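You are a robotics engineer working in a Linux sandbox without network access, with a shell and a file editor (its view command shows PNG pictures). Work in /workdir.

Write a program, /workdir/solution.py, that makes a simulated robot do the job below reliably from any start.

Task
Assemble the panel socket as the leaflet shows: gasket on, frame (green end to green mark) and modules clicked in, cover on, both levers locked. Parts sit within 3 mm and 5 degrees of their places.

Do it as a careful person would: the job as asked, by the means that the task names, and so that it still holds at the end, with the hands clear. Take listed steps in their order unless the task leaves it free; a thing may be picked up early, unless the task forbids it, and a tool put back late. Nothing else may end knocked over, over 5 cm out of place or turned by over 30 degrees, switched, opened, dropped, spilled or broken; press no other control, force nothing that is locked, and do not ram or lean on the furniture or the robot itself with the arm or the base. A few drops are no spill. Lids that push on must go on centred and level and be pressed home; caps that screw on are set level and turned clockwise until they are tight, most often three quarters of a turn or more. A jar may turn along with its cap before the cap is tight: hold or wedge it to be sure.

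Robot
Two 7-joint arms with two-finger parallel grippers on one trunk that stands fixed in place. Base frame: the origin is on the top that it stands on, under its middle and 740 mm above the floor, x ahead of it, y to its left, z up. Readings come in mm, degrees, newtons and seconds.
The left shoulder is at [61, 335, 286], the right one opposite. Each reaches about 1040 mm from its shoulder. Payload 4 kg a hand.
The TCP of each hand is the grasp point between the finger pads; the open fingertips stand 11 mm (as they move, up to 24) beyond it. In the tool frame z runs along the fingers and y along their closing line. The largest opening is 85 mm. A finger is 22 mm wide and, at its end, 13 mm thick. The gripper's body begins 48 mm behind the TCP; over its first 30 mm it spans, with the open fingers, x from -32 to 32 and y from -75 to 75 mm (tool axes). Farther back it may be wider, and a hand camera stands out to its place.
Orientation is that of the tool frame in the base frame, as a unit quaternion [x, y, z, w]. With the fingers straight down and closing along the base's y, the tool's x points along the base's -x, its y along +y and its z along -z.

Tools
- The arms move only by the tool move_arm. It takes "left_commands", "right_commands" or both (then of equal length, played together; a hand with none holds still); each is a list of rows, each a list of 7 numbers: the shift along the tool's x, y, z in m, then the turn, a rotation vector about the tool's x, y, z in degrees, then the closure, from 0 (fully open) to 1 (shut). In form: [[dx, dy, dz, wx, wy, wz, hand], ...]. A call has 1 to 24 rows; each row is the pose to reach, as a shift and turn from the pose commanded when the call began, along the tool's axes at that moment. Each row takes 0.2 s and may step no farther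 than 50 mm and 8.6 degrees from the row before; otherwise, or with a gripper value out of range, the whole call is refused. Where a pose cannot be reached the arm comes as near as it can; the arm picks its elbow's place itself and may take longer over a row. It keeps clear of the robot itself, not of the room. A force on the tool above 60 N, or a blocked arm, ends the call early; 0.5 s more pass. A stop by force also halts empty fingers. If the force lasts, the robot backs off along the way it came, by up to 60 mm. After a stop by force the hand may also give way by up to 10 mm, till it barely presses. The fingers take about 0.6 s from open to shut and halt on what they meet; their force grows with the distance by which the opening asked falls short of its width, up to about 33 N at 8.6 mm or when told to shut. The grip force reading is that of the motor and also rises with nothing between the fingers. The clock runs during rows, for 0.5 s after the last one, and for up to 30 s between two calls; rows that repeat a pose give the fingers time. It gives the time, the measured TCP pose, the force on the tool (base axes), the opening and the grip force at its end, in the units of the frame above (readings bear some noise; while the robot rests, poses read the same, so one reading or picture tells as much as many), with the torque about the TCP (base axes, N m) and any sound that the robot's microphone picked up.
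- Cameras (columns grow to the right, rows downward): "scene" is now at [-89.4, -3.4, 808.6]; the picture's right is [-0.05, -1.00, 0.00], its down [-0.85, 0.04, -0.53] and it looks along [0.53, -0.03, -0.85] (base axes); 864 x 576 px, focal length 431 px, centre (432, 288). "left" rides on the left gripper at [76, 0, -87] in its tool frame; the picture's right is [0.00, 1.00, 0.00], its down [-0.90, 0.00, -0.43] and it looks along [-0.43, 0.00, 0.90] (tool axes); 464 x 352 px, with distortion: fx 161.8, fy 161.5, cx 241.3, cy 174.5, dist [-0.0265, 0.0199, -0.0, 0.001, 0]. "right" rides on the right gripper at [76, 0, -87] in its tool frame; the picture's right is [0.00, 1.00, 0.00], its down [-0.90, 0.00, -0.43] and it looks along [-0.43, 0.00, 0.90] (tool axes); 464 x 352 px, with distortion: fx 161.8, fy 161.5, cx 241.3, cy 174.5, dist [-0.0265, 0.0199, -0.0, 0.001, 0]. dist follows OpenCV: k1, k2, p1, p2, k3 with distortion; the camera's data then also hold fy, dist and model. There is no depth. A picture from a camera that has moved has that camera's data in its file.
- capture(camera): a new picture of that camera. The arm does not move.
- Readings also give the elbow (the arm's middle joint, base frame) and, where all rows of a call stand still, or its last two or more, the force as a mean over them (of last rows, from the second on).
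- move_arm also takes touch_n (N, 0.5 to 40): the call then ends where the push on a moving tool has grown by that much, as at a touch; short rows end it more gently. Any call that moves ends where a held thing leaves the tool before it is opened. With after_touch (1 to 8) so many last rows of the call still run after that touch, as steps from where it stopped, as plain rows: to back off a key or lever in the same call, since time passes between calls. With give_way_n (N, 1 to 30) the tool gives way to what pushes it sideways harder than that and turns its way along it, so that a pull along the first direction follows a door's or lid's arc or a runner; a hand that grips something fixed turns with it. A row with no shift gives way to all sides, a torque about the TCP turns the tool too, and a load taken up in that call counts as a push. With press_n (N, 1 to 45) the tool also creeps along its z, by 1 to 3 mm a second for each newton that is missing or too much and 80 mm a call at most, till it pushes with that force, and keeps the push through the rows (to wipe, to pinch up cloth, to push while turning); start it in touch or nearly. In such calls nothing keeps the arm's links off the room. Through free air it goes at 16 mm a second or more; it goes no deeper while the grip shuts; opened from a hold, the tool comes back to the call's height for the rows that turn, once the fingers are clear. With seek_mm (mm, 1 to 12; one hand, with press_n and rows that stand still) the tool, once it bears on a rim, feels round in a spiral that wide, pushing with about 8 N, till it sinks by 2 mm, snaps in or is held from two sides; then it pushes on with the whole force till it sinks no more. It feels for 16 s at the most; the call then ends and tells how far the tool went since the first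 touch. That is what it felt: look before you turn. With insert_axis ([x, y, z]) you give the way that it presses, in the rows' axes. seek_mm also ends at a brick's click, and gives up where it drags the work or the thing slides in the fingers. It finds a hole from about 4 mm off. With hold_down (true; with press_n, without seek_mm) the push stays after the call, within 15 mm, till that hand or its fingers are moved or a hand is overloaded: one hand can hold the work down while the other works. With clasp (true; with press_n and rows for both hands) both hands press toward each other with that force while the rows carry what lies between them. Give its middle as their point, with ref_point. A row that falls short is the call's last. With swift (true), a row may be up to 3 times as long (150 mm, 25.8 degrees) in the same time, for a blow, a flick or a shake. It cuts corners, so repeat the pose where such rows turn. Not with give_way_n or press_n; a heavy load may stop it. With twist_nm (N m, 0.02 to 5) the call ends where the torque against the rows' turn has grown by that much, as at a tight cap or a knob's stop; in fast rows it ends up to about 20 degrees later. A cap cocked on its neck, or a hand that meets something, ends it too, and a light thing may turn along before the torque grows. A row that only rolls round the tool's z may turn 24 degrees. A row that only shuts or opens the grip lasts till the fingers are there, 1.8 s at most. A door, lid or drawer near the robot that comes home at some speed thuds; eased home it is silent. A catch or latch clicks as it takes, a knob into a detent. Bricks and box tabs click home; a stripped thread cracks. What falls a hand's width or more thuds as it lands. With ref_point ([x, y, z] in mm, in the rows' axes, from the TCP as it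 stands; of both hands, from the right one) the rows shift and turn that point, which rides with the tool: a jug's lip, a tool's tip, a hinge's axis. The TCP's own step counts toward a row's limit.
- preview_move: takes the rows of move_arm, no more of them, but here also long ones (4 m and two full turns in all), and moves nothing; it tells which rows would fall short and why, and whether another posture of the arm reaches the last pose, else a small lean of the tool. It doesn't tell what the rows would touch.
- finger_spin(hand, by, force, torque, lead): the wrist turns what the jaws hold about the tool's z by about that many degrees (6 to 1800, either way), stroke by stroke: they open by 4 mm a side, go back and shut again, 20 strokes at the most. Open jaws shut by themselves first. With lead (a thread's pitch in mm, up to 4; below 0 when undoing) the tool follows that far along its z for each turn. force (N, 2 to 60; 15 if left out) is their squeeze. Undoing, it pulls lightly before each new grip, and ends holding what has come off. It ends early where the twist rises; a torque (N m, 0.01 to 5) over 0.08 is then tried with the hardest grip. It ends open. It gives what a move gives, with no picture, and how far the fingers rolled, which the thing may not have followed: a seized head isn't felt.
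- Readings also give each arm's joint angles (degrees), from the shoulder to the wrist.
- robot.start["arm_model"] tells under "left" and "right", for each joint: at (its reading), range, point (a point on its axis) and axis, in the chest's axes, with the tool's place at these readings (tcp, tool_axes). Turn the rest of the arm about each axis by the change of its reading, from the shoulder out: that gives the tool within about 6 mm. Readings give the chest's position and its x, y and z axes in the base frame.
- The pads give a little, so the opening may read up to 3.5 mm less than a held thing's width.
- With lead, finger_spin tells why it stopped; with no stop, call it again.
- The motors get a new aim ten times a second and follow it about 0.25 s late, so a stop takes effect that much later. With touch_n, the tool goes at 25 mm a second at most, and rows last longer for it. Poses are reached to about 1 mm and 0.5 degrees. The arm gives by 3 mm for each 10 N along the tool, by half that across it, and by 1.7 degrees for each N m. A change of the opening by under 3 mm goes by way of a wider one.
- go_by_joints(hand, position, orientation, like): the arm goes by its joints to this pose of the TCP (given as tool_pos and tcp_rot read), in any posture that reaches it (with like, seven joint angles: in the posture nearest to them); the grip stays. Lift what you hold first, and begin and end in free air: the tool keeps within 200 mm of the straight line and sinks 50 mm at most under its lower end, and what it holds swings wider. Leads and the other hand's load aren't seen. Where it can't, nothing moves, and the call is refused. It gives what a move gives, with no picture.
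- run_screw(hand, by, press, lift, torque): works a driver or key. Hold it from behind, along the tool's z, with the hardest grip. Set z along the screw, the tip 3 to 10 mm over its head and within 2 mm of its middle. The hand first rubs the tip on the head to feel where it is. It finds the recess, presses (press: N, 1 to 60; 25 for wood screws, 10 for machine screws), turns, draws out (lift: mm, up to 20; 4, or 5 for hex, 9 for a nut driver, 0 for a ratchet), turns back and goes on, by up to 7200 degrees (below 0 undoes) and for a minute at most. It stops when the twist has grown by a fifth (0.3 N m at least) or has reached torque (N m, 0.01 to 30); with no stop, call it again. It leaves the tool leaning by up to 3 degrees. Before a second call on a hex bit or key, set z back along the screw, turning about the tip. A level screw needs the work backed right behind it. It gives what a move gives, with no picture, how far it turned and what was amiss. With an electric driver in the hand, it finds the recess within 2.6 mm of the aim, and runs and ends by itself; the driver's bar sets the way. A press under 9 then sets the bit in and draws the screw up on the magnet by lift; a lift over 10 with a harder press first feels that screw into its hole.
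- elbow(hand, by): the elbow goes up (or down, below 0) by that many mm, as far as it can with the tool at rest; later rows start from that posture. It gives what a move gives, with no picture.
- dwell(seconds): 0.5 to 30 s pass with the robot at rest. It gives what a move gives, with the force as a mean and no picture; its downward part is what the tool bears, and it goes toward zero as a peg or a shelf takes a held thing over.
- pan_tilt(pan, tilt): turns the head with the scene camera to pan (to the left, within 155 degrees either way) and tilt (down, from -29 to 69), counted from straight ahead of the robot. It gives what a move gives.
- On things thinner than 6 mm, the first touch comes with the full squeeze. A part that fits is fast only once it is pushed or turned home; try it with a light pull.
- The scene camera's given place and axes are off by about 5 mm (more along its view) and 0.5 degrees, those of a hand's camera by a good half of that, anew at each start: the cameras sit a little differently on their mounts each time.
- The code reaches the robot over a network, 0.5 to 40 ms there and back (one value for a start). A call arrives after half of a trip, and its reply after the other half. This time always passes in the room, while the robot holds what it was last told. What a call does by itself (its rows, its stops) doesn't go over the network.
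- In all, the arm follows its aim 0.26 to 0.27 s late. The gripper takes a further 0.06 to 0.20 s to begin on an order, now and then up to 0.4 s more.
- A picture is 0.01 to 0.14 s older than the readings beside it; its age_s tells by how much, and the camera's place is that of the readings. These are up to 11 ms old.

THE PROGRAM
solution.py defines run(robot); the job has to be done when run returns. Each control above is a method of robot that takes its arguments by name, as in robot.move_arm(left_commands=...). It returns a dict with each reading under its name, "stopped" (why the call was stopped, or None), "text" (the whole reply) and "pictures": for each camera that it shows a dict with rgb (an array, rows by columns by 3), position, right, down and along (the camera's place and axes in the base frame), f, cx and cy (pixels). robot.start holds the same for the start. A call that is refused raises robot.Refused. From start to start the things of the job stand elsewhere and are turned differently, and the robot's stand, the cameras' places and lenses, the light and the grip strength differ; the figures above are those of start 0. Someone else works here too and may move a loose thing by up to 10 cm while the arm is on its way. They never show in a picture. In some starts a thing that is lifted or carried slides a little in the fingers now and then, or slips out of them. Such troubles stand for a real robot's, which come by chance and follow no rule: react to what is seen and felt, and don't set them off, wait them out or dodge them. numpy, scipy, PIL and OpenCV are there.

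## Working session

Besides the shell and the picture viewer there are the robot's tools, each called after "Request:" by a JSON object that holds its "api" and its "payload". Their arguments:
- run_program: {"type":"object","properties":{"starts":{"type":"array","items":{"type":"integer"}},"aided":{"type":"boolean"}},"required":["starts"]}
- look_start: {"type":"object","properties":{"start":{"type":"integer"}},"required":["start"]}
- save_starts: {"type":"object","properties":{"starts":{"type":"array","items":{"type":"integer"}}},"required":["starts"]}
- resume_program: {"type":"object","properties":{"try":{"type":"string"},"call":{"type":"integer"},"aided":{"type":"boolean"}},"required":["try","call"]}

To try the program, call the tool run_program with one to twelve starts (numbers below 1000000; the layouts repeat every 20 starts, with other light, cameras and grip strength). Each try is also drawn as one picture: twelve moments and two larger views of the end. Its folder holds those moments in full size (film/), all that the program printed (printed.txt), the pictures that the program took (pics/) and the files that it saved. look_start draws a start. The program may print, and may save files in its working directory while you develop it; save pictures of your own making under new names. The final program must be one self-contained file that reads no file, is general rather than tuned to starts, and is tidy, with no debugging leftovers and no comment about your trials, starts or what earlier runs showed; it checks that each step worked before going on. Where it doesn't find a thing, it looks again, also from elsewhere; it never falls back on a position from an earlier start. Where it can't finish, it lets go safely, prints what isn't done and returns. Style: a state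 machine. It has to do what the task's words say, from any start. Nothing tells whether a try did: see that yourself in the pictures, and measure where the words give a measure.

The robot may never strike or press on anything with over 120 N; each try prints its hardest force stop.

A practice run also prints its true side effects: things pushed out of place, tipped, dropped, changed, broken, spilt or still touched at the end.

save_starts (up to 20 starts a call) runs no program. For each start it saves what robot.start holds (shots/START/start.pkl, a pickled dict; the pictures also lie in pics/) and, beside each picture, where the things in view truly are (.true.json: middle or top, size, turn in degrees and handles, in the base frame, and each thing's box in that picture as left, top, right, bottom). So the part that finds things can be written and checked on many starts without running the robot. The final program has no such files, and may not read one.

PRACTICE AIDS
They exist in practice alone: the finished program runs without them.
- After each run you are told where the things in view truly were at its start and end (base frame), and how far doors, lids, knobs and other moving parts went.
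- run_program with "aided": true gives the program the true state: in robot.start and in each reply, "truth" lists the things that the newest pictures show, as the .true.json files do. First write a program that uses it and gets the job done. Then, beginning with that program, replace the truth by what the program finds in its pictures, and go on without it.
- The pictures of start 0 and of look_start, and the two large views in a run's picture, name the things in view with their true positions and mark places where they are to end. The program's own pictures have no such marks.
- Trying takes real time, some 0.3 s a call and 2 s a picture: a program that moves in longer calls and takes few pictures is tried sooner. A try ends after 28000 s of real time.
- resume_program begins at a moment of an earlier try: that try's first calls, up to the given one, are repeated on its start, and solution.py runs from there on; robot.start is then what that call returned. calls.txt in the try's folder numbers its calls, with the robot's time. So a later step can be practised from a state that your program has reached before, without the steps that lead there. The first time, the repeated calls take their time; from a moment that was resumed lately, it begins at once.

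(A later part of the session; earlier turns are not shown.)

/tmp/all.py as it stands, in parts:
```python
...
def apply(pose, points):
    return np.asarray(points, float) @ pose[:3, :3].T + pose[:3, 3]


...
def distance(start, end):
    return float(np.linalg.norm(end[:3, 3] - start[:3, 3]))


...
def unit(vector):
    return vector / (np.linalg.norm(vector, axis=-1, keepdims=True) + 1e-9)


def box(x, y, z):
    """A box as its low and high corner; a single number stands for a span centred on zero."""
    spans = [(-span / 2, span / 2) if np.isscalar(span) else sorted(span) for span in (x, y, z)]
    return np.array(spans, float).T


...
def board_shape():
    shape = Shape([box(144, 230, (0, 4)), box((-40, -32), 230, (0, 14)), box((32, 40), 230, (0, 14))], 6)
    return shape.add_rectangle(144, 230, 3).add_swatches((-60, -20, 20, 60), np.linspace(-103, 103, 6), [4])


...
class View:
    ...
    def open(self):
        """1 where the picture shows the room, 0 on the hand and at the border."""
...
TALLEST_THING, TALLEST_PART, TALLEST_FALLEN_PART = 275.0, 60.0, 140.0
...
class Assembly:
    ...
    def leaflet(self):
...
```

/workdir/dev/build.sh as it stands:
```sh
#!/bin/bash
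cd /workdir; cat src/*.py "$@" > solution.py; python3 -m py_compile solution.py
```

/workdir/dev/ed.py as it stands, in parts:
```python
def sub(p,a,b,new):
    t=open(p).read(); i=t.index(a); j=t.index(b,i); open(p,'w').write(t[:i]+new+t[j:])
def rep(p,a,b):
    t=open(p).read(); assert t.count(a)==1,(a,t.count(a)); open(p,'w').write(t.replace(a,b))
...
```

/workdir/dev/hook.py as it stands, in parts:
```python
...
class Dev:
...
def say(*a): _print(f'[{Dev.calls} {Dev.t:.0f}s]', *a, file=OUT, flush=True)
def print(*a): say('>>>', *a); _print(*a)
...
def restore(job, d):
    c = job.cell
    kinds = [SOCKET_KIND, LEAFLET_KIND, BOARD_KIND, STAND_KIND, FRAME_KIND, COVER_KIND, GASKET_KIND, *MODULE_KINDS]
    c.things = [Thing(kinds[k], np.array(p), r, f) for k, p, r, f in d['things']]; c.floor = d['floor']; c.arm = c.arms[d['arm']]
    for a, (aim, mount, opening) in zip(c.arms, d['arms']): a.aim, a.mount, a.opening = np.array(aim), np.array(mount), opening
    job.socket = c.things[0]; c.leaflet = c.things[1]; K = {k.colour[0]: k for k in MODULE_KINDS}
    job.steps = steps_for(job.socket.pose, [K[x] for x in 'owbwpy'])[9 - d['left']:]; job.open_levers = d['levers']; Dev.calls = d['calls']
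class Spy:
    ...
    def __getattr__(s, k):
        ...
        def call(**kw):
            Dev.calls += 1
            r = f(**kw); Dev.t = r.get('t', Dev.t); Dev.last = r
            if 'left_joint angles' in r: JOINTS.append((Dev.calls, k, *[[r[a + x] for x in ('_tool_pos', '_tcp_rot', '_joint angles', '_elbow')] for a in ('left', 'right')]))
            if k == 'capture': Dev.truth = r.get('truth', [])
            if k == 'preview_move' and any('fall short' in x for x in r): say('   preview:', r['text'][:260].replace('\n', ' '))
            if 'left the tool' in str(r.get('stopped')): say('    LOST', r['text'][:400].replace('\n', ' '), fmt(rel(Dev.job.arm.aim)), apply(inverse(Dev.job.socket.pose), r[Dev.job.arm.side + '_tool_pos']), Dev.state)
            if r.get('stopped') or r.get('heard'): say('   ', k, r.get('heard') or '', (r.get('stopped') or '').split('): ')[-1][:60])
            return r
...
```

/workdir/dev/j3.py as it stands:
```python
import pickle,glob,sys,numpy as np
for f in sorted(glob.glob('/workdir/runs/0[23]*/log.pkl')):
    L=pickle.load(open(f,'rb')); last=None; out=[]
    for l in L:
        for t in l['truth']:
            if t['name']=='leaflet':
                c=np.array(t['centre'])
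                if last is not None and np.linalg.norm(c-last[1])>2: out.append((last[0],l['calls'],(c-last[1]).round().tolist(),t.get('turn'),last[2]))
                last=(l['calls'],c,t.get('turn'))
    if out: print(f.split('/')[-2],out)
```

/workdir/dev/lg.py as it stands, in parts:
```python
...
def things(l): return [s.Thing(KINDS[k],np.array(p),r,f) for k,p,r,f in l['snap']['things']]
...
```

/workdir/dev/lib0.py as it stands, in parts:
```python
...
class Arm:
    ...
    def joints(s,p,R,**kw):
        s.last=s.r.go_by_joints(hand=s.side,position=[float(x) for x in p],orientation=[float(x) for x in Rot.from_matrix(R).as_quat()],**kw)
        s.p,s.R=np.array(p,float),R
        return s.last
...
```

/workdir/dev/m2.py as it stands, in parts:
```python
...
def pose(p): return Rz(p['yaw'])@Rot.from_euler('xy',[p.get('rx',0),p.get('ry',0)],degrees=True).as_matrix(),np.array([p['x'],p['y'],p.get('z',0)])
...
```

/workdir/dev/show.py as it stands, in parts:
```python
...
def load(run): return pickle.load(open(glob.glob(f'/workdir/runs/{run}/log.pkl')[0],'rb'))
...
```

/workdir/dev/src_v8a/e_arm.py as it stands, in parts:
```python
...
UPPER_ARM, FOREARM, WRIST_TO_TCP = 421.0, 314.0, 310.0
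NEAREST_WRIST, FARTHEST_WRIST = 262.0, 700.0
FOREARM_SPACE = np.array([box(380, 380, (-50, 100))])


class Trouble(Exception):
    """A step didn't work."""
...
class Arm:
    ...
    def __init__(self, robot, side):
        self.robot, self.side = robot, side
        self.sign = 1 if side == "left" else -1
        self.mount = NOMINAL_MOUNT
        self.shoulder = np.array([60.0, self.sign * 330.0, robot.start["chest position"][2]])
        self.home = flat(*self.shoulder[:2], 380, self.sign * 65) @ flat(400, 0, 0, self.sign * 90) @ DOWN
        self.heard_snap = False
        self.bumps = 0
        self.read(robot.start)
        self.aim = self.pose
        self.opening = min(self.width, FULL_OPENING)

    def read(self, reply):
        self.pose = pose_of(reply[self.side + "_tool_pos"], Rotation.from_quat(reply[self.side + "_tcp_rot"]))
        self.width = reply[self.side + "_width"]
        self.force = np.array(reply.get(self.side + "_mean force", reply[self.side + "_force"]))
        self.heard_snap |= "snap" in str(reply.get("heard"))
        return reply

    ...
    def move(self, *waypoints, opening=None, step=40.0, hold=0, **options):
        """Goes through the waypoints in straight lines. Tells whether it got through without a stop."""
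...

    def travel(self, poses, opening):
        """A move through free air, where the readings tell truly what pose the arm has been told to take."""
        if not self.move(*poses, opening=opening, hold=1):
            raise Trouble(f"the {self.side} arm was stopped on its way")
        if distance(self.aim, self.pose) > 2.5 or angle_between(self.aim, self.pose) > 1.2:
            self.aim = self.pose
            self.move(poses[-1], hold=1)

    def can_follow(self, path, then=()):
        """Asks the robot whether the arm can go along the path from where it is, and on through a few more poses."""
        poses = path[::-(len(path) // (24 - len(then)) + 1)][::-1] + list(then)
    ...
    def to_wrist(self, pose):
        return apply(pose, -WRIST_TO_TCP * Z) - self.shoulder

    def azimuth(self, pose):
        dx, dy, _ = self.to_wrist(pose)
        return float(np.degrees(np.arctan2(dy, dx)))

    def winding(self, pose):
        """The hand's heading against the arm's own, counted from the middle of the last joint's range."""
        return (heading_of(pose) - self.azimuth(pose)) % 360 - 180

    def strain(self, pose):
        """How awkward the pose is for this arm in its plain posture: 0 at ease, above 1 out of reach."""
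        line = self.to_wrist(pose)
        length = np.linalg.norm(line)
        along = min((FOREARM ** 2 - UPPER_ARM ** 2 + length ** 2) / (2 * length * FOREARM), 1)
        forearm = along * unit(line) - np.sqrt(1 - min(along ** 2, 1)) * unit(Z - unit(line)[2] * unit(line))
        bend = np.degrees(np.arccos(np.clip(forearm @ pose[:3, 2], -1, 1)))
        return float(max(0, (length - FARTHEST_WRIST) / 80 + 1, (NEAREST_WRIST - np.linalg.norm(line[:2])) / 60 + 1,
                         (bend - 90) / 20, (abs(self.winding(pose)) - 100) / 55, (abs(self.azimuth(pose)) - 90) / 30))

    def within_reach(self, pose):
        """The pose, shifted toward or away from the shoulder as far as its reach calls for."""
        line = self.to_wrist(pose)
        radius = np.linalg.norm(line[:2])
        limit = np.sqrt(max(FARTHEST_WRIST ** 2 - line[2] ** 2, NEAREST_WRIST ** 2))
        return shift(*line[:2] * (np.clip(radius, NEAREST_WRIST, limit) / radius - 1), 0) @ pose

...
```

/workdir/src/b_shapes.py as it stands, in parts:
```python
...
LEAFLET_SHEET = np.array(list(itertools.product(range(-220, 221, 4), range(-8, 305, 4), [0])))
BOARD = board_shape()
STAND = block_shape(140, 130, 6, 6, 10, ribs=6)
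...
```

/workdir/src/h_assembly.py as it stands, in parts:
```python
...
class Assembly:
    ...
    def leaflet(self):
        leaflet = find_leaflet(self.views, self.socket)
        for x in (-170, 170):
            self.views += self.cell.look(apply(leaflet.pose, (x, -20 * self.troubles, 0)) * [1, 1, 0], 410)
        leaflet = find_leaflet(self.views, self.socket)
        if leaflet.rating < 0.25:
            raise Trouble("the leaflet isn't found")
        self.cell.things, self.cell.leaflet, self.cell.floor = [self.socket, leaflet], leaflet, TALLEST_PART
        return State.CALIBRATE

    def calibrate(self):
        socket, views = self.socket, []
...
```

```bash
cd /workdir/dev; cp -r ../src src_v9a; python3 - <<'E'
from ed import *
rep(A,'''FOREARM_SPACE = np.array([box(380, 380, (-50, 100))])
''','''FOREARM_SPACE = np.array([box(380, 380, (-50, 100))])
UPPER_ARM_RADIUS = 62.0
MOST_SAG = 40.0
''')
rep(A,'''        self.heard_snap = False
        self.bumps = 0
''','''        self.ridge = np.zeros((0, 3))  # points that the upper arm has to pass over
        self.heard_snap = False
        self.bumps = 0
''')
rep(A,'''        self.width = reply[self.side + "_width"]
''','''        self.width, self.elbow = reply[self.side + "_width"], reply[self.side + "_elbow"]
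''')
sub(A,'    def travel(self, poses, opening):','        if distance(self.aim, self.pose) > 2.5','''    def travel(self, poses, opening):
        """A move through free air. The elbow sinks as the hand turns and tilts, so it is raised on the way."""
        leg = 23 if all(pose[2, 2] < -0.85 for pose in poses) else 6
        for first in range(0, len(poses), leg):
            if not self.move(*poses[first:first + leg], opening=opening, hold=1):
                raise Trouble(f"the {self.side} arm was stopped on its way")
            sag = self.shoulder[2] + self.to_elbow(self.pose)[2] - self.elbow[2]
            if sag > MOST_SAG:
                self.read(self.robot.elbow(hand=self.side, by=float(sag - 10)))
''')
sub(A,'    def azimuth(self, pose):','    def azimuth(self, pose):','''    def to_elbow(self, pose):
        """From the shoulder to the elbow, in the plain posture."""
        line = self.to_wrist(pose)
        length, ahead = np.linalg.norm(line), unit(line)
        along = min((UPPER_ARM ** 2 - FOREARM ** 2 + length ** 2) / (2 * length), UPPER_ARM)
        return along * ahead + np.sqrt(UPPER_ARM ** 2 - along ** 2) * unit(Z - ahead[2] * ahead)

''')
sub(A,'''        line = self.to_wrist(pose)
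        length = np.linalg.norm(line)
        along = min((FOREARM''','    def within_reach','''        line, upper_arm, ridge = self.to_wrist(pose), self.to_elbow(pose), self.ridge - self.shoulder
        bend = np.degrees(np.arccos(np.clip(unit(line - upper_arm) @ pose[:3, 2], -1, 1)))
        nearest = np.clip(ridge @ upper_arm / UPPER_ARM ** 2, 0.25, 1)[:, None] * upper_arm
        berth = np.linalg.norm(ridge - nearest, axis=1).min(initial=np.inf) - UPPER_ARM_RADIUS
        return float(max(0, 1 + (np.linalg.norm(line) - FARTHEST_WRIST) / 80, 1 - berth / 15,
                         1 + (NEAREST_WRIST - np.linalg.norm(line[:2])) / 60, (bend - 90) / 20,
                         (abs(self.winding(pose)) - 100) / 55, (abs(self.azimuth(pose)) - 90) / 30))

''')
rep(B,'''BOARD = board_shape()''','''LEAFLET_RIDGE = np.array([(x, 297, 0) for x in range(-210, 211, 20)])
BOARD = board_shape()''')
rep(H,'''        self.cell.things, self.cell.leaflet, self.cell.floor = [self.socket, leaflet], leaflet, TALLEST_PART
''','''        self.cell.things, self.cell.leaflet, self.cell.floor = [self.socket, leaflet], leaflet, TALLEST_PART
        for arm in self.cell.arms:
            arm.ridge = apply(leaflet.pose, LEAFLET_RIDGE)
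''')
rep(K,"    job.socket = c.things[0]; c.leaflet = c.things[1];","    for a in c.arms: a.ridge = apply(c.things[1].pose, LEAFLET_RIDGE)\n    job.socket = c.things[0]; c.leaflet = c.things[1];")
rep(K,"            if k == 'capture': Dev.truth","            if k == 'elbow': a = kw['hand']; p = [x for x in Dev.job.cell.arms if x.side == a][0]; say('    elbow', a, round(kw['by']), np.round(np.subtract(r[a + '_elbow'], p.elbow)), np.round(r[a + '_tool_pos'] - p.pose[:3, 3], 1), np.round(r[a + '_joint angles']), r['text'][-90:].replace('\\n', ' ') if r[a + '_elbow'][2] - p.elbow[2] < kw['by'] - 20 else '')\n            if k == 'capture': Dev.truth")
E
cat >> lg.py <<'E'
_cf=cell_from
def cell_from(l,st):
    c=_cf(l,st)
    if len(c.things)>1:
        c.leaflet=c.things[1]
        for a in c.arms: a.ridge=s.apply(c.leaflet.pose,s.LEAFLET_RIDGE)
    return c
E
sed -n 30,165p ../src/e_arm.py | grep -n "to_elbow" ; cat mc.py | head -50; python3 -c "
import pickle; d=pickle.load(open('/workdir/shots/0/start.pkl','rb')); print([k for k in d])"
```

```text
69:            sag = self.shoulder[2] + self.to_elbow(self.pose)[2] - self.elbow[2]
108:    def to_elbow(self, pose):
125:        line, upper_arm, ridge = self.to_wrist(pose), self.to_elbow(pose), self.ridge - self.shoulder
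"""random landing spots: is there a way on?"""
from lg import *
import glob
rng=np.random.default_rng(int(sys.argv[1])); N=int(sys.argv[2])
files=sorted(glob.glob('/workdir/runs/02[578]*/snaps.pkl'))
K={k.colour[0]:k for k in s.MODULE_KINDS}; cases=[]
def trial(st,d,pose,kindi):
    c=cell_from(dict(snap=d),st); c.leaflet=c.things[1]; sock=c.things[0]
    step=s.steps_for(sock.pose,[K[x] for x in 'owbwpy'])[9-d['left']]; part=c.things[kindi]; part.pose=pose
    if part.kind is s.GASKET_KIND: part.pose=max(s.turned_over(part,180),key=lambda w:w[2,2])
    for n in range(6):
        if s.fitting_plans(part,step,c): return n
        P=s.moving_plans(part,c,sock)
        if not P: return -1-n
        part.pose=P[0].goal; c.spots.append(part.middle)
    return 9
if __name__=='__main__':
  for it in range(N):
    f=files[rng.integers(len(files))]; st=int(f.split('start')[1].split('/')[0]); S=[d for d in pickle.load(open(f,'rb')) if d['left']]
    d=S[rng.integers(len(S))]; T=things(dict(snap=d)); sock=T[0]
    step=s.steps_for(sock.pose,[K[x] for x in 'owbwpy'])[9-d['left']]
    P=[i for i,t in enumerate(T) if t.kind is step.kind and not t.fitted]
    if not P: continue
    part=T[P[0]]; O=[s.ROBOT]+[t.body for t in T if t is not part]; sh=part.kind.shape; u=rng.random()
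    for _ in range(200):
        p=(1-u)*part.middle+u*sock.middle+rng.normal(0,45,3)
        rv=[0*s.X,180*s.X,90*s.X,-90*s.X,90*s.Y,-90*s.Y][rng.integers(2 if part.kind is s.GASKET_KIND else 6 if part.kind.is_module else 4)]
        pose=None
        for h in (0,4,11,12,14):
            q=s.flat(p[0],p[1],0,rng.uniform(0,360))@s.resting(sh,rv,h)
            if all(s.Body(sh.solids,q).gap(o)>=-.1 for o in O) and (h==0 or any(s.Body(np.array([s.box(2,2,2)]),s.shift(p[0],p[1],h-1)).gap(o)<0 for o in O)): pose=q; break
        if pose is not None and s.apply(s.inverse(sock.pose),p)[1]>-125: break
    else: continue
    t0=time.time(); r=trial(st,d,pose,P[0]); cases.append((st,d,pose,P[0],r))
    near=min((t for t in T if t is not part),key=lambda t:t.body.gap(s.Body(sh.solids,pose)))
    print(len(cases)-1,st,part.kind.name,'moves',r,s.apply(s.inverse(sock.pose)@pose,sh.middle).round(),p[:2].round(),rv,near.kind.name,f'{near.body.gap(s.Body(sh.solids,pose)):.0f} {time.time()-t0:.0f}s',flush=True)
    pickle.dump(cases,open(f'/tmp/mc{sys.argv[1]}.pkl','wb'))
['stopped', 'text', 't', 'left_tool_pos', 'left_tcp_rot', 'left_force', 'left_wrist_torque', 'left_width', 'left_finger_force', 'left_joint angles', 'left_elbow', 'right_tool_pos', 'right_tcp_rot', 'right_force', 'right_wrist_torque', 'right_width', 'right_finger_force', 'right_joint angles', 'right_elbow', 'chest position', 'chest axes', 'head pan, tilt', 'pictures', 'arm_model']
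```

```bash
cd /workdir/dev; export OMP_NUM_THREADS=1; (timeout 280 python3 mc.py 11 60 > /tmp/m1.txt &  SRC=/workdir/dev/src_v9a timeout 280 python3 - <<'E' > /tmp/m2.txt
import sys; sys.argv=['mc.py','11','60']
import lg
lg.s.LEAFLET_RIDGE=lg.np.zeros((1,3))
exec(open('mc.py').read().replace('/tmp/mc','/tmp/mcold'))
E
wait); paste <(awk '{for(i=1;i<=NF;i++) if($i=="moves") print $1,$2,$3,$(i+1),$NF}' /tmp/m1.txt) <(awk '{for(i=1;i<=NF;i++) if($i=="moves") print $(i+1),$NF}' /tmp/m2.txt) | awk '{n++} $4!=$6 || $4<0 {print} END {print n}'; bash build.sh dev/hook.py dev/drop.py
```

```text
	3 32s
22
```

Request:
{"api": "run_program", "payload": {"starts": [68,70,72,73,74,75], "aided": true}}

```text
start 68: the program ran to its end; ended at 1555 s after 948 calls; force stops 0; side effects: none; picture: runs/032_start68/film.png
truly, at the start (base frame, mm): gasket middle [467.0, 130.0, 17.0], turned 117.0 degrees; socket cover middle [281.0, 42.0, 27.0], turned -56.0 degrees; module frame middle [432.0, 8.0, 26.0], turned 93.0 degrees; orange power module middle [800.0, -273.0, 17.0], turned 115.0 degrees; white signal module middle [501.0, -110.0, 17.0], turned 36.0 degrees; blue air module middle [483.0, -159.0, 17.0], turned 41.0 degrees; white signal module middle [624.0, 6.0, 17.0], turned -97.0 degrees; purple data module middle [397.0, -138.0, 17.0], turned 29.0 degrees; yellow brake module middle [665.0, -87.0, 17.0], turned -162.0 degrees; leaflet middle [253.0, -249.0, 133.0], turned 136.0 degrees; left locking lever middle [582.0, -87.0, 52.0], turned to 45.0 degrees (shut 0.0, open 45.0); right locking lever middle [478.0, 16.0, 52.0], turned to 45.0 degrees (shut 0.0, open 45.0); ribbed parts board middle [391.0, 92.0, 7.0], turned 117.0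 degrees; module stand middle [675.0, -223.0, 6.0], turned 135.0 degrees
truly, at the end (base frame, mm): gasket middle [531.0, -36.0, 65.0], turned -45.0 degrees; socket cover middle [530.0, -35.0, 88.0], turned 135.0 degrees; module frame middle [529.0, -34.0, 75.0], turned 135.0 degrees; yellow brake module middle [499.0, -4.0, 84.0], turned -45.0 degrees
truly, parts that move: left locking lever turns from 0 (shut) to 45 (open) degrees: 45 at the start, -0 to 45 on the way, -0 at the end; right locking lever turns from 0 (shut) to 45 (open) degrees: 45 at the start, -0 to 45 on the way, 0 at the end
insert: dropped
orient: the frame's green end doesn't show
insert: dropped
insert: dropped
The socket is assembled.
troubles 1 moves 0 cpu326 413 MB

start 70: the program ran to its end; ended at 2303 s after 1065 calls; force stops 0; side effects: none; picture: runs/032_start70/film.png
truly, at the start (base frame, mm): gasket middle [711.0, 138.0, 17.0], turned 67.0 degrees; socket cover middle [522.0, 90.0, 21.0], turned 176.0 degrees; module frame middle [668.0, 266.0, 14.0], turned -157.0 degrees; orange power module middle [345.0, 39.0, 17.0], turned 108.0 degrees; white signal module middle [292.0, -41.0, 17.0], turned 32.0 degrees; blue air module middle [151.0, 12.0, 17.0], turned 33.0 degrees; white signal module middle [584.0, -66.0, 17.0], turned -86.0 degrees; purple data module middle [373.0, -157.0, 20.0], turned 112.0 degrees; yellow brake module middle [235.0, -304.0, 17.0], turned 41.0 degrees; left locking lever middle [408.0, -87.0, 52.0], turned to 45.0 degrees (shut 0.0, open 45.0); leaflet middle [317.0, 264.0, 133.0], turned 56.0 degrees; right locking lever middle [511.0, 16.0, 52.0], turned to 45.0 degrees (shut 0.0, open 45.0); module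 stand middle [265.0, -168.0, 6.0], turned 45.0 degrees
truly, at the end (base frame, mm): gasket middle [459.0, -35.0, 65.0], turned 45.0 degrees; socket cover middle [522.0, 90.0, 21.0], turned 176.0 degrees; module frame middle [461.0, -34.0, 75.0], turned 45.0 degrees; orange power module middle [428.0, -66.0, 84.0], turned 44.0 degrees; white signal module middle [292.0, -41.0, 17.0], turned 32.0 degrees; blue air module middle [82.0, -38.0, 7.0], turned -138.0 degrees; white signal module middle [441.0, -54.0, 84.0], turned 45.0 degrees; purple data module middle [373.0, -157.0, 20.0], turned 112.0 degrees; yellow brake module middle [235.0, -304.0, 17.0], turned 41.0 degrees
truly, parts that move: left locking lever turns from 0 (shut) to 45 (open) degrees: 45 at the start, 45 to 45 on the way, 45 at the end; right locking lever turns from 0 (shut) to 45 (open) degrees: 45 at the start, 45 to 45 on the way, 45 at the end
insert: dropped
insert: dropped
insert: dropped
search: the blue module isn't found
approach: there is no way to take the blue module
approach: there is no way to take the blue module
approach: there is no way to take the blue module
approach: there is no way to take the blue module
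approach: there is no way to take the blue module
approach: there is no way to take the blue module
approach: there is no way to take the blue module
approach: there is no way to take the blue module
approach: there is no way to take the blue module
approach: there is no way to take the blue module
approach: there is no way to take the blue module
Not done: blue module, white module, purple module, yellow module, cover, lever at the green end, lever at the plain end
troubles 12 moves 11 cpu523 394 MB

start 72: the program ran to its end; ended at 2420 s after 1403 calls; force stops 0; side effects: none; picture: runs/032_start72/film.png
truly, at the start (base frame, mm): gasket middle [720.0, 114.0, 17.0], turned 39.0 degrees; socket cover middle [640.0, 339.0, 23.0], turned 15.0 degrees; module frame middle [668.0, 181.0, 25.0], turned 39.0 degrees; orange power module middle [259.0, -25.0, 17.0], turned -64.0 degrees; white signal module middle [466.0, 189.0, 17.0], turned 128.0 degrees; blue air module middle [396.0, -225.0, 17.0], turned -148.0 degrees; white signal module middle [231.0, -87.0, 17.0], turned -164.0 degrees; purple data module middle [416.0, -32.0, 17.0], turned -126.0 degrees; yellow brake module middle [489.0, 111.0, 17.0], turned 177.0 degrees; left locking lever middle [478.0, -17.0, 52.0], turned to 45.0 degrees (shut 0.0, open 45.0); leaflet middle [319.0, 321.0, 133.0], turned 50.0 degrees; module stand middle [343.0, -110.0, 6.0], turned 45.0 degrees; right locking lever middle [582.0, 87.0, 52.0], turned to 45.0 degrees (shut 0.0, open 45.0); ribbed parts board middle [667.0, 180.0, 7.0], turned 39.0 degrees
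truly, at the end (base frame, mm): socket cover middle [531.0, 35.0, 88.0], turned -135.0 degrees
truly, parts that move: left locking lever turns from 0 (shut) to 45 (open) degrees: 45 at the start, -0 to 45 on the way, 0.1 at the end; right locking lever turns from 0 (shut) to 45 (open) degrees: 45 at the start, -0 to 45 on the way, 0 at the end
insert: dropped
insert: dropped
insert: dropped
set_down: there is no way on with the orange module
set_down: there is no way on with the orange module
set_down: there is no way on with the orange module
grasp: the orange module isn't under the hand
set_down: there is no way on with the orange module
set_down: there is no way on with the orange module
insert: dropped
insert: dropped
insert: dropped
The socket is assembled.
troubles 6 moves 0 cpu545 440 MB

start 73: the program ran to its end; ended at 1559 s after 914 calls; force stops 0; side effects: none; picture: runs/032_start73/film.png
truly, at the start (base frame, mm): gasket middle [388.0, 202.0, 17.0], turned 127.0 degrees; socket cover middle [439.0, -69.0, 28.0], turned -75.0 degrees; module frame middle [257.0, 169.0, 21.0], turned -142.0 degrees; orange power module middle [524.0, -197.0, 17.0], turned -45.0 degrees; white signal module middle [424.0, 60.0, 17.0], turned -80.0 degrees; blue air module middle [657.0, -13.0, 17.0], turned -147.0 degrees; white signal module middle [743.0, -335.0, 17.0], turned 31.0 degrees; purple data module middle [584.0, -150.0, 17.0], turned -167.0 degrees; yellow brake module middle [622.0, -355.0, 17.0], turned -33.0 degrees; leaflet middle [338.0, -293.0, 133.0], turned 143.0 degrees; right locking lever middle [478.0, 16.0, 52.0], turned to 44.2 degrees (shut 0.0, open 45.0); ribbed parts board middle [320.0, 151.0, 7.0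], turned 127.0 degrees; left locking lever middle [582.0, -87.0, 52.0], turned to 45.0 degrees (shut 0.0, open 45.0); module stand middle [675.0, -223.0, 6.0], turned 135.0 degrees
truly, at the end (base frame, mm): socket cover middle [531.0, -35.0, 88.0], turned -45.0 degrees
truly, parts that move: right locking lever turns from 0 (shut) to 45 (open) degrees: 44.2 at the start, -0 to 44.6 on the way, -0 at the end; left locking lever turns from 0 (shut) to 45 (open) degrees: 45 at the start, -0 to 45 on the way, 0 at the end
insert: dropped
insert: dropped
insert: dropped
insert: dropped
insert: dropped
insert: dropped
lock: it found no way there; nothing moved
The socket is assembled.
troubles 1 moves 0 cpu365 426 MB

start 74: the program ran to its end; ended at 2551 s after 1328 calls; force stops 0; side effects: none; picture: runs/032_start74/film.png
truly, at the start (base frame, mm): gasket middle [376.0, 149.0, 17.0], turned 139.0 degrees; socket cover middle [249.0, 78.0, 33.0], turned -82.0 degrees; module frame middle [433.0, -51.0, 18.0], turned -66.0 degrees; orange power module middle [358.0, -123.0, 17.0], turned -144.0 degrees; white signal module middle [496.0, -190.0, 17.0], turned 140.0 degrees; blue air module middle [519.0, -238.0, 17.0], turned -172.0 degrees; white signal module middle [522.0, -139.0, 17.0], turned 104.0 degrees; purple data module middle [603.0, -108.0, 17.0], turned -80.0 degrees; yellow brake module middle [578.0, -159.0, 17.0], turned -143.0 degrees; right locking lever middle [478.0, 16.0, 52.0], turned to 45.0 degrees (shut 0.0, open 45.0); ribbed parts board middle [320.0, 85.0, 7.0], turned 139.0 degrees; left locking lever middle [582.0, -87.0, 52.0], turned to 45.0 degrees (shut 0.0, open 45.0); leaflet middle [219.0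, -209.0, 133.0], turned 130.0 degrees
truly, at the end (base frame, mm): gasket middle [531.0, -35.0, 65.0], turned -45.0 degrees; socket cover middle [103.0, 76.0, 21.0], turned -100.0 degrees; module frame middle [529.0, -34.0, 75.0], turned 135.0 degrees; orange power module middle [561.0, -66.0, 84.0], turned -45.0 degrees; white signal module middle [549.0, -54.0, 84.0], turned 135.0 degrees; blue air module middle [537.0, -42.0, 84.0], turned -45.0 degrees; white signal module middle [524.0, -29.0, 84.0], turned -45.0 degrees; purple data module middle [512.0, -17.0, 84.0], turned -45.0 degrees; yellow brake module middle [499.0, -4.0, 84.0], turned -45.0 degrees
truly, parts that move: right locking lever turns from 0 (shut) to 45 (open) degrees: 45 at the start, 45 to 45 on the way, 45 at the end; left locking lever turns from 0 (shut) to 45 (open) degrees: 45 at the start, 45 to 45 on the way, 45 at the end
insert: dropped
insert: dropped
insert: dropped
insert: dropped
insert: dropped
insert: dropped
insert: dropped
insert: dropped
approach: there is no way to take the cover
approach: there is no way to take the cover
approach: there is no way to take the cover
approach: there is no way to take the cover
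approach: there is no way to take the cover
approach: there is no way to take the cover
approach: there is no way to take the cover
approach: there is no way to take the cover
approach: there is no way to take the cover
approach: there is no way to take the cover
approach: there is no way to take the cover
Not done: cover, lever at the green end, lever at the plain end
troubles 11 moves 11 cpu658 414 MB

start 75: the program ran to its end; ended at 3019 s after 1824 calls; force stops 0; side effects: none; picture: runs/032_start75/film.png
truly, at the start (base frame, mm): gasket middle [334.0, 163.0, 17.0], turned 143.0 degrees; socket cover middle [276.0, -1.0, 33.0], turned -31.0 degrees; module frame middle [187.0, 110.0, 15.0], turned -108.0 degrees; orange power module middle [805.0, -190.0, 17.0], turned 105.0 degrees; white signal module middle [405.0, -32.0, 17.0], turned 51.0 degrees; blue air module middle [616.0, -181.0, 7.0], turned 97.0 degrees; white signal module middle [552.0, -196.0, 17.0], turned -39.0 degrees; purple data module middle [625.0, -109.0, 17.0], turned -31.0 degrees; yellow brake module middle [502.0, -180.0, 17.0], turned -117.0 degrees; right locking lever middle [478.0, 16.0, 52.0], turned to 45.0 degrees (shut 0.0, open 45.0); leaflet middle [243.0, -258.0, 133.0], turned 132.0 degrees; left locking lever middle [582.0, -87.0, 52.0], turned to 45.0 degrees (shut 0.0, open 45.0); ribbed parts board middle [283.0, 95.0, 7.0], turned 143.0 degrees; module stand middle [667.0, -258.0, 6.0], turned 116.0 degrees
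truly, at the end (base frame, mm): gasket middle [531.0, -35.0, 65.0], turned -45.0 degrees; socket cover middle [531.0, -35.0, 88.0], turned -45.0 degrees
truly, parts that move: right locking lever turns from 0 (shut) to 45 (open) degrees: 45 at the start, 0 to 45 on the way, 0 at the end; left locking lever turns from 0 (shut) to 45 (open) degrees: 45 at the start, -0 to 45 on the way, 0.1 at the end
insert: dropped
search: the frame isn't found
search: the frame isn't found
search: the frame isn't found
search: the frame isn't found
grasp: the frame has left the fingers
insert: dropped
insert: dropped
grasp: the purple module isn't under the hand
grasp: the purple module isn't under the hand
grasp: the purple module isn't under the hand
insert: dropped
insert: dropped
The socket is assembled.
troubles 8 moves 0 cpu857 451 MB
```

```bash
cd /workdir/dev; grep -c " elbow " ../runs/032*/dev.txt; grep -h " elbow " ../runs/032_start{68,72}/dev.txt | cut -c1-170 | head -30; grep -c blocked ../runs/032*/dev.txt; python3 j3.py | grep 032; python3 j4.py 032 2>/dev/null
```

```text
../runs/032_start68/dev.txt:14
../runs/032_start70/dev.txt:34
../runs/032_start72/dev.txt:25
../runs/032_start73/dev.txt:12
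../runs/032_start74/dev.txt:44
../runs/032_start75/dev.txt:14
[43 74s]     elbow right 33 [-30.  40.  31.] [ 0.  -0.1  0.3] [ 18.  55. -26.  61.  22.  69.  93.] 
[65 108s]     elbow left 60 [-51. -62.  53.] [0.1 0.  0.1] [ 16.  47. -30.  79.  25.  61.  85.] 
[218 395s]     elbow right 47 [-41.  74.  45.] [-1.1  0.3 -0.3] [ -6.  32. -34. 100.  -6.  53.  93.] 
[220 398s]     elbow right 45 [-8. 87. 44.] [0.  0.3 0.2] [-12.  45. -22.  97. -47.  58. 128.] 
[237 423s]     elbow right 31 [ 1. 57. 26.] [ 0.   0.3 -0.2] [ -27.   39.  -29.   90. -174.  -56.   90.] 
[239 426s]     elbow right 32 [ 7. 15. 10.] [0.1 0.3 0.5] [ -49.   42.  -43.   98. -175.  -41.   70.] hest axes: [[1.0, 0.0, 0.0], [0.0, 1.0, 0.0], [0.0, 0.0, 1.0]] head 
[241 429s]     elbow right 44 [ 6. 14. 16.] [0.1 0.1 0.3] [ -54.   47.  -43.  104. -174.  -26.   65.] hest axes: [[1.0, 0.0, 0.0], [0.0, 1.0, 0.0], [0.0, 0.0, 1.0]] head 
[251 444s]     elbow right 41 [-8. 59. 35.] [0. 0. 0.] [ -17.   47.  -29.   72. -157.  -67.   77.] 
[277 492s]     elbow left 60 [-58. -45.  56.] [-0.5  0.1 -0.3] [ 33.  59. -26.  64.  30.  26. 117.] 
[332 583s]     elbow right 107 [  46. -134.  100.] [ 0.2 -0.4 -0.4] [  41.   44.   29.  110.   56.   30. -127.] 
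[363 630s]     elbow right 53 [-55.  64.  49.] [-0.1 -0.3 -0.3] [ 18.  45. -26.  77.  21.  62.  88.] 
[470 797s]     elbow right 54 [ 13. -72.  47.] [ 0.3 -0.1  0.5] [  27.   56.   28.   79.    8.   54. -104.] 
[514 857s]     elbow right 40 [ 38. -66.  42.] [ 0.  -0.1  0.4] [  38.   65.   19.   84.   38.   68. -141.] 
[703 1120s]     elbow right 62 [-64.  61.  60.] [0.1 0.1 0.4] [ 20.  43. -28.  77.  18.  65.  86.] 
[2 3s]     elbow left 35 [-43. -58.  29.] [ 0.   0.2 -0.1] [-27.  21. -54.  76.  17.  91. 156.] 
[44 64s]     elbow left 55 [-49. -73.  52.] [ 0.2 -0.5  0.5] [  8.  43. -28.  87.  22.  56.  92.] 
[66 97s]     elbow right 41 [-30.  29.  34.] [-0.1  0.1  0.1] [ 24.  61. -32.  48.  28.  77.  88.] 
[391 691s]     elbow right 38 [-54.  41.  29.] [-1.  -0.2 -0.2] [ 10.  29. -41. 126.  33.  36.  75.] 
[414 730s]     elbow left 31 [-43. -44.  29.] [0.1 0.  0.2] [ 11.  30. -35. 132.  51.  17.  90.] 
[458 801s]     elbow right 33 [-56.  23.  31.] [-0.1 -0.2  0.3] [ 45.  43. -28.  92.  24.  51.  69.] 
[472 827s]     elbow left 58 [-97. -12.  57.] [ 0.  -0.1  0.1] [ 58.  39. -27. 100.  23.  46. 113.] 
[504 890s]     elbow left 37 [-66. -31.  30.] [ 0.2  0.  -0.1] [ 29.  28. -36. 125.  29.  35.  95.] 
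[521 920s]     elbow right 33 [-54.  20.  27.] [0.2 0.3 1.3] [ 45.  42. -27.  93.  24.  51.  69.] 
[542 959s]     elbow left 49 [-75. -14.  45.] [ 0.  -0.4  0.4] [ 61.  50. -23.  92.  24.  73.  -4.] 
[567 1006s]     elbow left 33 [-52. -23.  23.] [0.1 0.  0. ] [ 27.  30. -40. 125.  34.  36.  89.] 
[580 1024s]     elbow left 30 [-58.  -4.  26.] [ 0.1 -0.1  0.3] [ 59.  39. -27. 100.  23.  47. 113.] 
[590 1047s]     elbow right 33 [-55.  21.  28.] [0.  0.1 0.4] [ 44.  42. -27.  92.  23.  51.  70.] 
[606 1078s]     elbow left 35 [-54. -10.  28.] [ 0.4 -0.1 -0.1] [ 60.  51. -27.  92.  26.  74.  -6.] 
[631 1124s]     elbow left 37 [-69. -30.  34.] [ 0.7  0.1 -0.2] [ 30.  28. -35. 125.  28.  35.  94.] 
[655 1165s]     elbow right 32 [-54.  22.  30.] [0.  0.1 0.3] [ 44.  42. -27.  94.  23.  50.  69.] 
../runs/032_start68/dev.txt:0
../runs/032_start70/dev.txt:0
../runs/032_start72/dev.txt:0
../runs/032_start73/dev.txt:0
../runs/032_start74/dev.txt:0
../runs/032_start75/dev.txt:0
032_start74 [(1075, 1092, [0.0, -6.0, 0.0], None, None)]
032_start68 upper [878.   1.  66. 303.  15. 417.  60. 181.] fore [246.   1. 181. 152.  66. 536.  30. 336.] n sag>60: 9 >120: 0
032_start70 upper [130.   0. 102. 262.   1. 453.   0. 343.] fore [711.   1. 429. 191.  30. 631.  12. 400.] n sag>60: 22 >120: 3
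032_start72 upper [139.   0.  78. 274.   2. 432.   0. 343.] fore [1330.    0.   82.  127.   30.  377.   60.  181.] n sag>60: 3 >120: 0
032_start73 upper [450.   1.  84. 240.  30. 434.   0. 357.] fore [480.   1. 139. 178.  22. 496.  15. 344.] n sag>60: 3 >120: 1
032_start74 upper [302.   1.  96. 290.   8. 490.  45. 246.] fore [1007.    1.  178.  174.   73.  564.   37.  369.] n sag>60: 26 >120: 2
032_start75 upper [1293.    1.   64.  304.   19.  419.   60.  175.] fore [1339.    1.   91.  178.   26.  419.   59.  189.] n sag>60: 9 >120: 1
```

```bash
cd /workdir/runs; grep -B14 -A8 "found no way" 032_start73/dev.txt | cut -c1-200; echo ----; grep -B12 -A3 "no way on" 032_start72/dev.txt | grep -v holes | cut -c1-250 | head -70
```

```text
[866 1482s]     press 1.9 [-0.1 -0.1  0. ]
[867 1484s]     press -0.3 [-2.9  1.6  9.3]
[868 1485s]   pressed CHECK False
[871 1489s]     elbow left 36 [26. 48. 33.] [0.1 0.  0.1] [  60.   43.   34.   78.  156.  -66. -174.] 
[874 1490s]    preview: left hand would fall short: row 7, 8, 9, 10, 11, 12 (row 7: joint 7 at its end (1 is at the shoulder); short by 1.0 mm and 5.0 degrees; another posture of the arm reaches the l
[875 1490s]    preview: left hand would fall short: row 7, 8, 9, 10, 11, 12, 13, 14, 15, 16 (row 7: joint 6, 7 at its end (1 is at the shoulder); short by 2.0 mm and 8.0 degrees; another posture of th
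[879 1494s]     fit check 0.90 [0.2 0.2 0.2] r[0.3 0.1 0. ]
[879 1494s]    check -> CHOOSE err[-0.5 -0.2 -0.5] tilt0
[879 1494s] CHOOSE  cpu364
[884 1507s]     arc 60.6 [-8.2  5.4 -3. ]
[887 1509s]    preview: left hand would fall short: row 10, 11, 12, 13, 14 (row 10: joint 7 at its end (1 is at the shoulder); short by 5.0 mm and 7.0 degrees; another posture of the arm reaches the l
[891 1515s]     lever reach 77.5 [ 60.6  27.2 238.5] [-0.0, 45.0]
[891 1515s]    lock -> CHOOSE 
[891 1515s] CHOOSE  cpu364
[895 1522s] >>> lock: it found no way there; nothing moved
[897 1524s]    recover -> CHOOSE 
[897 1524s] CHOOSE  cpu365
[904 1542s]     arc 60.8 [ 8.1 -2.3 -5.2]
[910 1550s]     lever reach 77.5 [ 57.8  59.  237.7] [0.0, -0.0]
[910 1550s]    lock -> CHOOSE 
[910 1550s] CHOOSE  cpu365
[914 1559s] >>> The socket is assembled.
[914 1559s] >>> troubles 1 moves 0 cpu365 426 MB
----
[458 801s]     elbow right 33 [-56.  23.  31.] [-0.1 -0.2  0.3] [ 45.  43. -28.  92.  24.  51.  69.] 
[472 827s]     elbow left 58 [-97. -12.  57.] [ 0.  -0.1  0.1] [ 58.  39. -27. 100.  23.  46. 113.] 
[474 828s]   look orange module 0.82 [-252.  226.    8.] tilt90 err[0.6 0.5 0.4] tilt90 6
[478 840s]   plan left SET_DOWN cost2.3 g1.0 p0.0 w30.0 open46.0 d13.4 lean30 slide[0. 0. 0.]
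[480 841s]     fit grasp 0.61 [ 0.  -0.6  1.3] r[-1.9  0.  -0. ]
[486 849s]     in hand [-0.1 -0.3  0.1] r[-0.1  1.1 -0. ] w30.0 sup0.62/0.62 err[ 0.2  0.6 -0.2] tilt90
[486 849s] >>> set_down: there is no way on with the orange module
[488 856s]     move_arm  the force on the tool changed by as much as was asked; the c
[496 876s]    recover -> CHOOSE 
[496 876s] CHOOSE orange module cpu272
--
[521 920s]     elbow right 33 [-54.  20.  27.] [0.2 0.3 1.3] [ 45.  42. -27.  93.  24.  51.  69.] 
[532 931s]   look orange module 0.81 [-252.  224.    8.] tilt90 err[0.2 0.5 0.5] tilt90 6
[538 947s]    preview: left hand would fall short: row 9, 10 (row 9: joint 6 at its end (1 is at the shoulder); short by 58.0 mm and 6.0 degrees; another posture of the arm reaches the last pose)
[542 959s]     elbow left 49 [-75. -14.  45.] [ 0.  -0.4  0.4] [ 61.  50. -23.  92.  24.  73.  -4.] 
[542 959s]   plan left SET_DOWN cost4.3 g1.0 p0.0 w30.0 open46.0 d13.5 lean30 slide[0. 0. 0.]
[544 960s]     fit grasp 0.62 [ 0.  -0.6  1.2] r[-1.2 -0.  -0. ]
[550 969s]     in hand [-0.1 -0.1  0.1] r[-0.   1.1 -0. ] w29.9 sup0.64/0.64 err[ 0.5  0.2 -0.1] tilt90
[550 969s] >>> set_down: there is no way on with the orange module
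[552 976s]     move_arm  the force on the tool changed by as much as was asked; the c
[559 992s]    recover -> CHOOSE 
[559 992s] CHOOSE orange module cpu284
--
[590 1047s]     elbow right 33 [-55.  21.  28.] [0.  0.1 0.4] [ 44.  42. -27.  92.  23.  51.  70.] 
[593 1049s]   look orange module 0.82 [-253.  224.    7.] tilt90 err[-0.1  0.2  0.4] tilt90 6
[599 1064s]    preview: left hand would fall short: row 9, 10 (row 9: joint 6 at its end (1 is at the shoulder); short by 56.0 mm and 6.0 degrees; another posture of the arm reaches the last pose)
[600 1064s]    preview: left hand would fall short: row 9, 10 (row 9: joint 6 at its end (1 is at the shoulder); short by 56.0 mm and 6.0 degrees; another posture of the arm reaches the last pose)
[601 1064s]    preview: left hand would fall short: row 9, 10 (row 9: joint 6 at its end (1 is at the shoulder); short by 56.0 mm and 6.0 degrees; another posture of the arm reaches the last pose)
[602 1064s]    preview: left hand would fall short: row 9, 10 (row 9: joint 6 at its end (1 is at the shoulder); short by 56.0 mm and 6.0 degrees; another posture of the arm reaches the last pose)
[606 1078s]     elbow left 35 [-54. -10.  28.] [ 0.4 -0.1 -0.1] [ 60.  51. -27.  92.  26.  74.  -6.] 
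[606 1078s]   plan left SET_DOWN cost5.8 g1.0 p0.0 w30.0 open46.0 d13.4 lean30 slide[0. 0. 0.]
[608 1079s]     fit grasp 0.60 [ 0.  -1.   1.5] r[-2.2 -0.   0. ]
[613 1087s]     in hand [-0.2 -0.1  0.1] r[-0.   1.7 -0. ] w30.3 sup0.61/0.61 err[-0.1  0.4  0.1] tilt90
[613 1087s] >>> set_down: there is no way on with the orange module
[615 1094s]     move_arm  the force on the tool changed by as much as was asked; the c
[623 1110s]    recover -> CHOOSE 
[623 1110s] CHOOSE orange module cpu296
--
[724 1275s]   look orange module 0.86 [-176.  165.    8.] tilt90 err[0.4 0.2 0.4] tilt90 6
[733 1302s]     elbow left 40 [-62. -28.  35.] [ 0.2 -0.9  0.8] [ 51.  53. -25.  87.  31.  77.   4.] 
[733 1302s]   plan left SET_DOWN cost2.8 g1.0 p0.0 w30.0 open46.0 d13.4 lean30 slide[0. 0. 0.]
[735 1303s]     fit grasp 0.69 [ 0.  -0.1  0.2] r[-0.4 -0.  -0. ]
[740 1312s]     in hand [-0.7 -0.1  0.1] r[-0.1  1.5  0. ] w30.0 sup0.72/0.72 err[-0.3  1.  -0.6] tilt90
[740 1312s] >>> set_down: there is no way on with the orange module
[742 1318s]     move_arm  the force on the tool changed by as much as was asked; the c
[749 1333s]    recover -> CHOOSE 
[749 1333s] CHOOSE orange module cpu320
--
[780 1380s]   look orange module 0.85 [-176.  164.    8.] tilt90 err[-0.2  0.3  0.5] tilt90 6
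[788 1406s]     elbow left 46 [-72. -28.  40.] [ 0.3  0.2 -0.1] [ 52.  52. -22.  86.  28.  76.   6.] 
[789 1407s]   plan left SET_DOWN cost4.3 g1.0 p0.0 w30.0 open46.0 d13.5 lean30 slide[0. 0. 0.]
[791 1408s]     fit grasp 0.60 [0.  0.  0.9] r[ 0.2 -0.   0. ]
[797 1417s]     in hand [-0.5 -0.   0.1] r[-0.   2.2  0. ] w30.0 sup0.58/0.58 err[ 0.1  0.1 -0.4] tilt90
[797 1417s] >>> set_down: there is no way on with the orange module
[799 1424s]     move_arm  the force on the tool changed by as much as was asked; the c
[806 1438s]    recover -> CHOOSE 
[806 1438s] CHOOSE orange module cpu334
```

```bash
cd /workdir/dev; cat z4.py y2.py; python3 - <<'E'
import pickle,glob,numpy as np
for f in sorted(glob.glob('/workdir/runs/0[23][8012]*/joints.pkl')):
    J=pickle.load(open(f,'rb')); out=[]
    for side in (0,1):
        prev=False
        for c,k,*arms in J:
            fl=arms[side][2][5]<0
            if fl and not prev and c>10: out.append(c)
            prev=fl
    print(f.split('/')[-2],J[-1][0],sorted(out))
E
grep -B3 -A22 "DROP cover" ../runs/032_start74/dev.txt | cut -c1-200
```

```text
import sys; sys.path.insert(0,'/workdir/dev')
from lg import *
run,c1,c2=sys.argv[1],int(sys.argv[2]),int(sys.argv[3])
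L=logs(run); st=int(run.split('start')[1])
l=[l for l in L if l['calls']<=c1][-1]; cell=cell_from(l,st); cell.leaflet=cell.things[1]
l2=at(L,c2)[0]
part=cell.things[l['snap']['part']]; m=held(l2); 
print(fmt(part.pose), fmt(m.pose), fmt(l2['tool']))
plans=s.moving_plans(part,cell,cell.things[0])
for p in plans[:6]:
    arm=p.arm; cell.arm=arm; tool=p.way_in(part)[-1]; arm.aim=arm.pose=s.shift(0,0,52)@tool; arm.width=p.grasp.width
    things=cell.things; cell.things=[t for t in things if t is not part]; cell.held=s.Thing(part.kind,s.inverse(p.grasp.tool))
    tgt=s.shift(0,0,25)@p.goal@p.grasp.tool
    print(arm.side,round(p.cost,1),fmt(tool),'->',fmt(tgt),cell.route(tgt,0) is not None)
    for h in (70,155,250):
        up,over=(s.shift(0,0,max(0,h-min(m.lowest() for m in cell.movers(q,arm.width))))@q for q in (arm.aim,tgt)); ac=arm.sweep(up,over); B=cell.bodies()
        print('  ',h,'across',round(min(cell.room(q,arm.width,B) for q in ac)),'leaf',round(min(m.gap(cell.leaflet.body) for q in ac[1:-1] or ac for m in cell.movers(q,arm.width))),'fore',round(min(cell.forearm_room(q) for q in ac)),'down',round(min(cell.room(q,arm.width,B) for q in s.in_steps(ac[-1],[tgt]))),'up',round(cell.room(arm.aim,arm.width,B)),round(min(cell.room(q,arm.width,B) for q in s.in_steps(arm.aim,ac[:1]))))
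    cell.things=things; cell.held=None
from lg import *
import collections
run,calls=sys.argv[1],int(sys.argv[2])
L=logs(run); l=[x for x in L if x['calls']<=calls][-1]
c=cell_from(l,int(run.split('start')[1])); c.leaflet=c.things[1]; part=c.things[l['snap']['part']]
if len(sys.argv)>3: part.pose=s.best_of(s.fit_thing(part.kind,w,[x['view'] for x in L if x['calls']<=calls][-2:],c.bodies(part),s.LEVEL) for w in s.turned_over(part,180)).pose
print(part.kind.name,fmt(part.pose),part.middle)
depths = s.GASKET_DEPTHS if part.kind is s.GASKET_KIND else (10, 15, 22, 30)
G=list(s.grasps_on(part,depths,True)); print(len(G))
cnt=collections.Counter(); B=c.bodies(part); spots=s.free_spots(part,c,c.things[0]); print(spots)
for g in G:
    tool=part.pose@g.tool; lean=round(180-s.tilt_of(tool))
    st=min(a.strain(tool) for a in c.arms); fr=c.forearm_room(tool)
    hand=s.Body(s.gripper_solids(g.width),tool); gaps=[hand.gap(b) for b in B]; k=int(np.argmin(gaps))
    why='strain' if st>=1 else 'gap '+(['robot']+[t.kind.name for t in c.things if t is not part])[k] if min(gaps)<0 else 'pick' if not s.pick_with(g,part,B) else 'forearm' if fr<=5 else 'ok'
    cnt[(why,lean)]+=1
for k in sorted(cnt): print(k,cnt[k])
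t0=time.time(); P=s.moving_plans(part,c,c.things[0]); print(len(P),time.time()-t0)
for p in P[:5]: print(p.arm.side,round(p.cost,1),fmt(p.goal))
028_start42 1001 []
028_start43 643 []
028_start44 482 []
028_start45 482 []
028_start47 510 []
028_start48 636 []
028_start50 1025 [714]
028_start53 459 []
030_start60 485 []
030_start61 989 []
030_start62 908 []
030_start63 1155 [213, 964, 972, 996]
030_start64 1143 []
030_start65 819 []
031_start66 1260 [647]
031_start67 987 []
031_start68 769 []
031_start69 1181 [386, 623, 792]
031_start70 1466 [408]
032_start68 948 [233]
032_start70 1065 []
032_start72 1403 []
032_start73 914 [807, 827]
032_start74 1328 [276]
032_start75 1824 [1285, 1665]
[1070 1817s]     fit grasp 0.84 [-0.4 -0.1 -0.1] r[ 0.  0. -0.]
[1075 1825s]     in hand [-0.1  0.1  0.1] r[ 0.1 -0.4 -0.1] w52.0 sup0.81/0.81 err[ 0.3 -0.2  0.8] tilt11
[1077 1828s]     move_arm thud 
[1077 1828s] DROP cover 3 25 [261. 113. 133.]
[1079 1830s] >>> insert: dropped
[1087 1846s]    recover -> CHOOSE 
[1087 1846s] CHOOSE cover cpu448
[1103 1869s]     elbow right 60 [-108.   18.   55.] [0.  0.  0.2] [ 11.  19. -60. 115.  20.  57.  68.] 
[1109 1877s]     found 0.66 t180 err[ 0.6 -1.  -0.5] tilt180 | 0.00 t120 err[ 34.3 198.4  71.7] tilt180 | 0.00 t32 err[  36.1 -117.    39.4] tilt180
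[1116 1917s]     elbow right 83 [-117.  -10.   78.] [-0.2 -0.1  0.1] [ 66.  40. -29.  96.  23.  50.  58.] 
[1123 1927s]     found 0.74 t180 err[-0.1 -0.2 -0.5] tilt180
[1123 1927s]    search -> ORIENT 
[1123 1927s]   look cover 0.74 [381. 223.  20.] tilt180 err[-0.1 -0.2 -0.6] tilt180 3
[1123 1927s] >>> approach: there is no way to take the cover
[1129 1960s]    recover -> CHOOSE 
[1129 1960s] CHOOSE cover cpu498
[1133 1971s]     elbow right 51 [-85.   7.  48.] [ 0.3  0.9 -0.4] [ 59.  38. -30. 100.  24.  48.  80.] 
[1140 1981s]   look cover 0.71 [381. 223.  20.] tilt180 err[-0.1 -0.2 -0.5] tilt180 2
[1140 1981s] >>> approach: there is no way to take the cover
[1145 2008s]     elbow right 37 [-67.  78.  31.] [-0.2  0.5 -0.1] [ 81. -17.  51. 105.  13.  86. -32.] 
[1147 2015s]     elbow right 90 [ 92. 140.  92.] [0.2 0.2 0.1] [ 68. -16. 121.  81.  14.  90.  79.] 
[1149 2023s]    recover -> CHOOSE 
[1149 2023s] CHOOSE cover cpu516
[1153 2034s]     elbow right 45 [-77.   1.  40.] [-0.2  0.  -0.1] [ 59.  38. -30. 100.  24.  49.  80.] 
[1160 2044s]   look cover 0.67 [381. 223.  20.] tilt180 err[ 0.  -0.4 -0.6] tilt180 2
[1160 2044s] >>> approach: there is no way to take the cover
```

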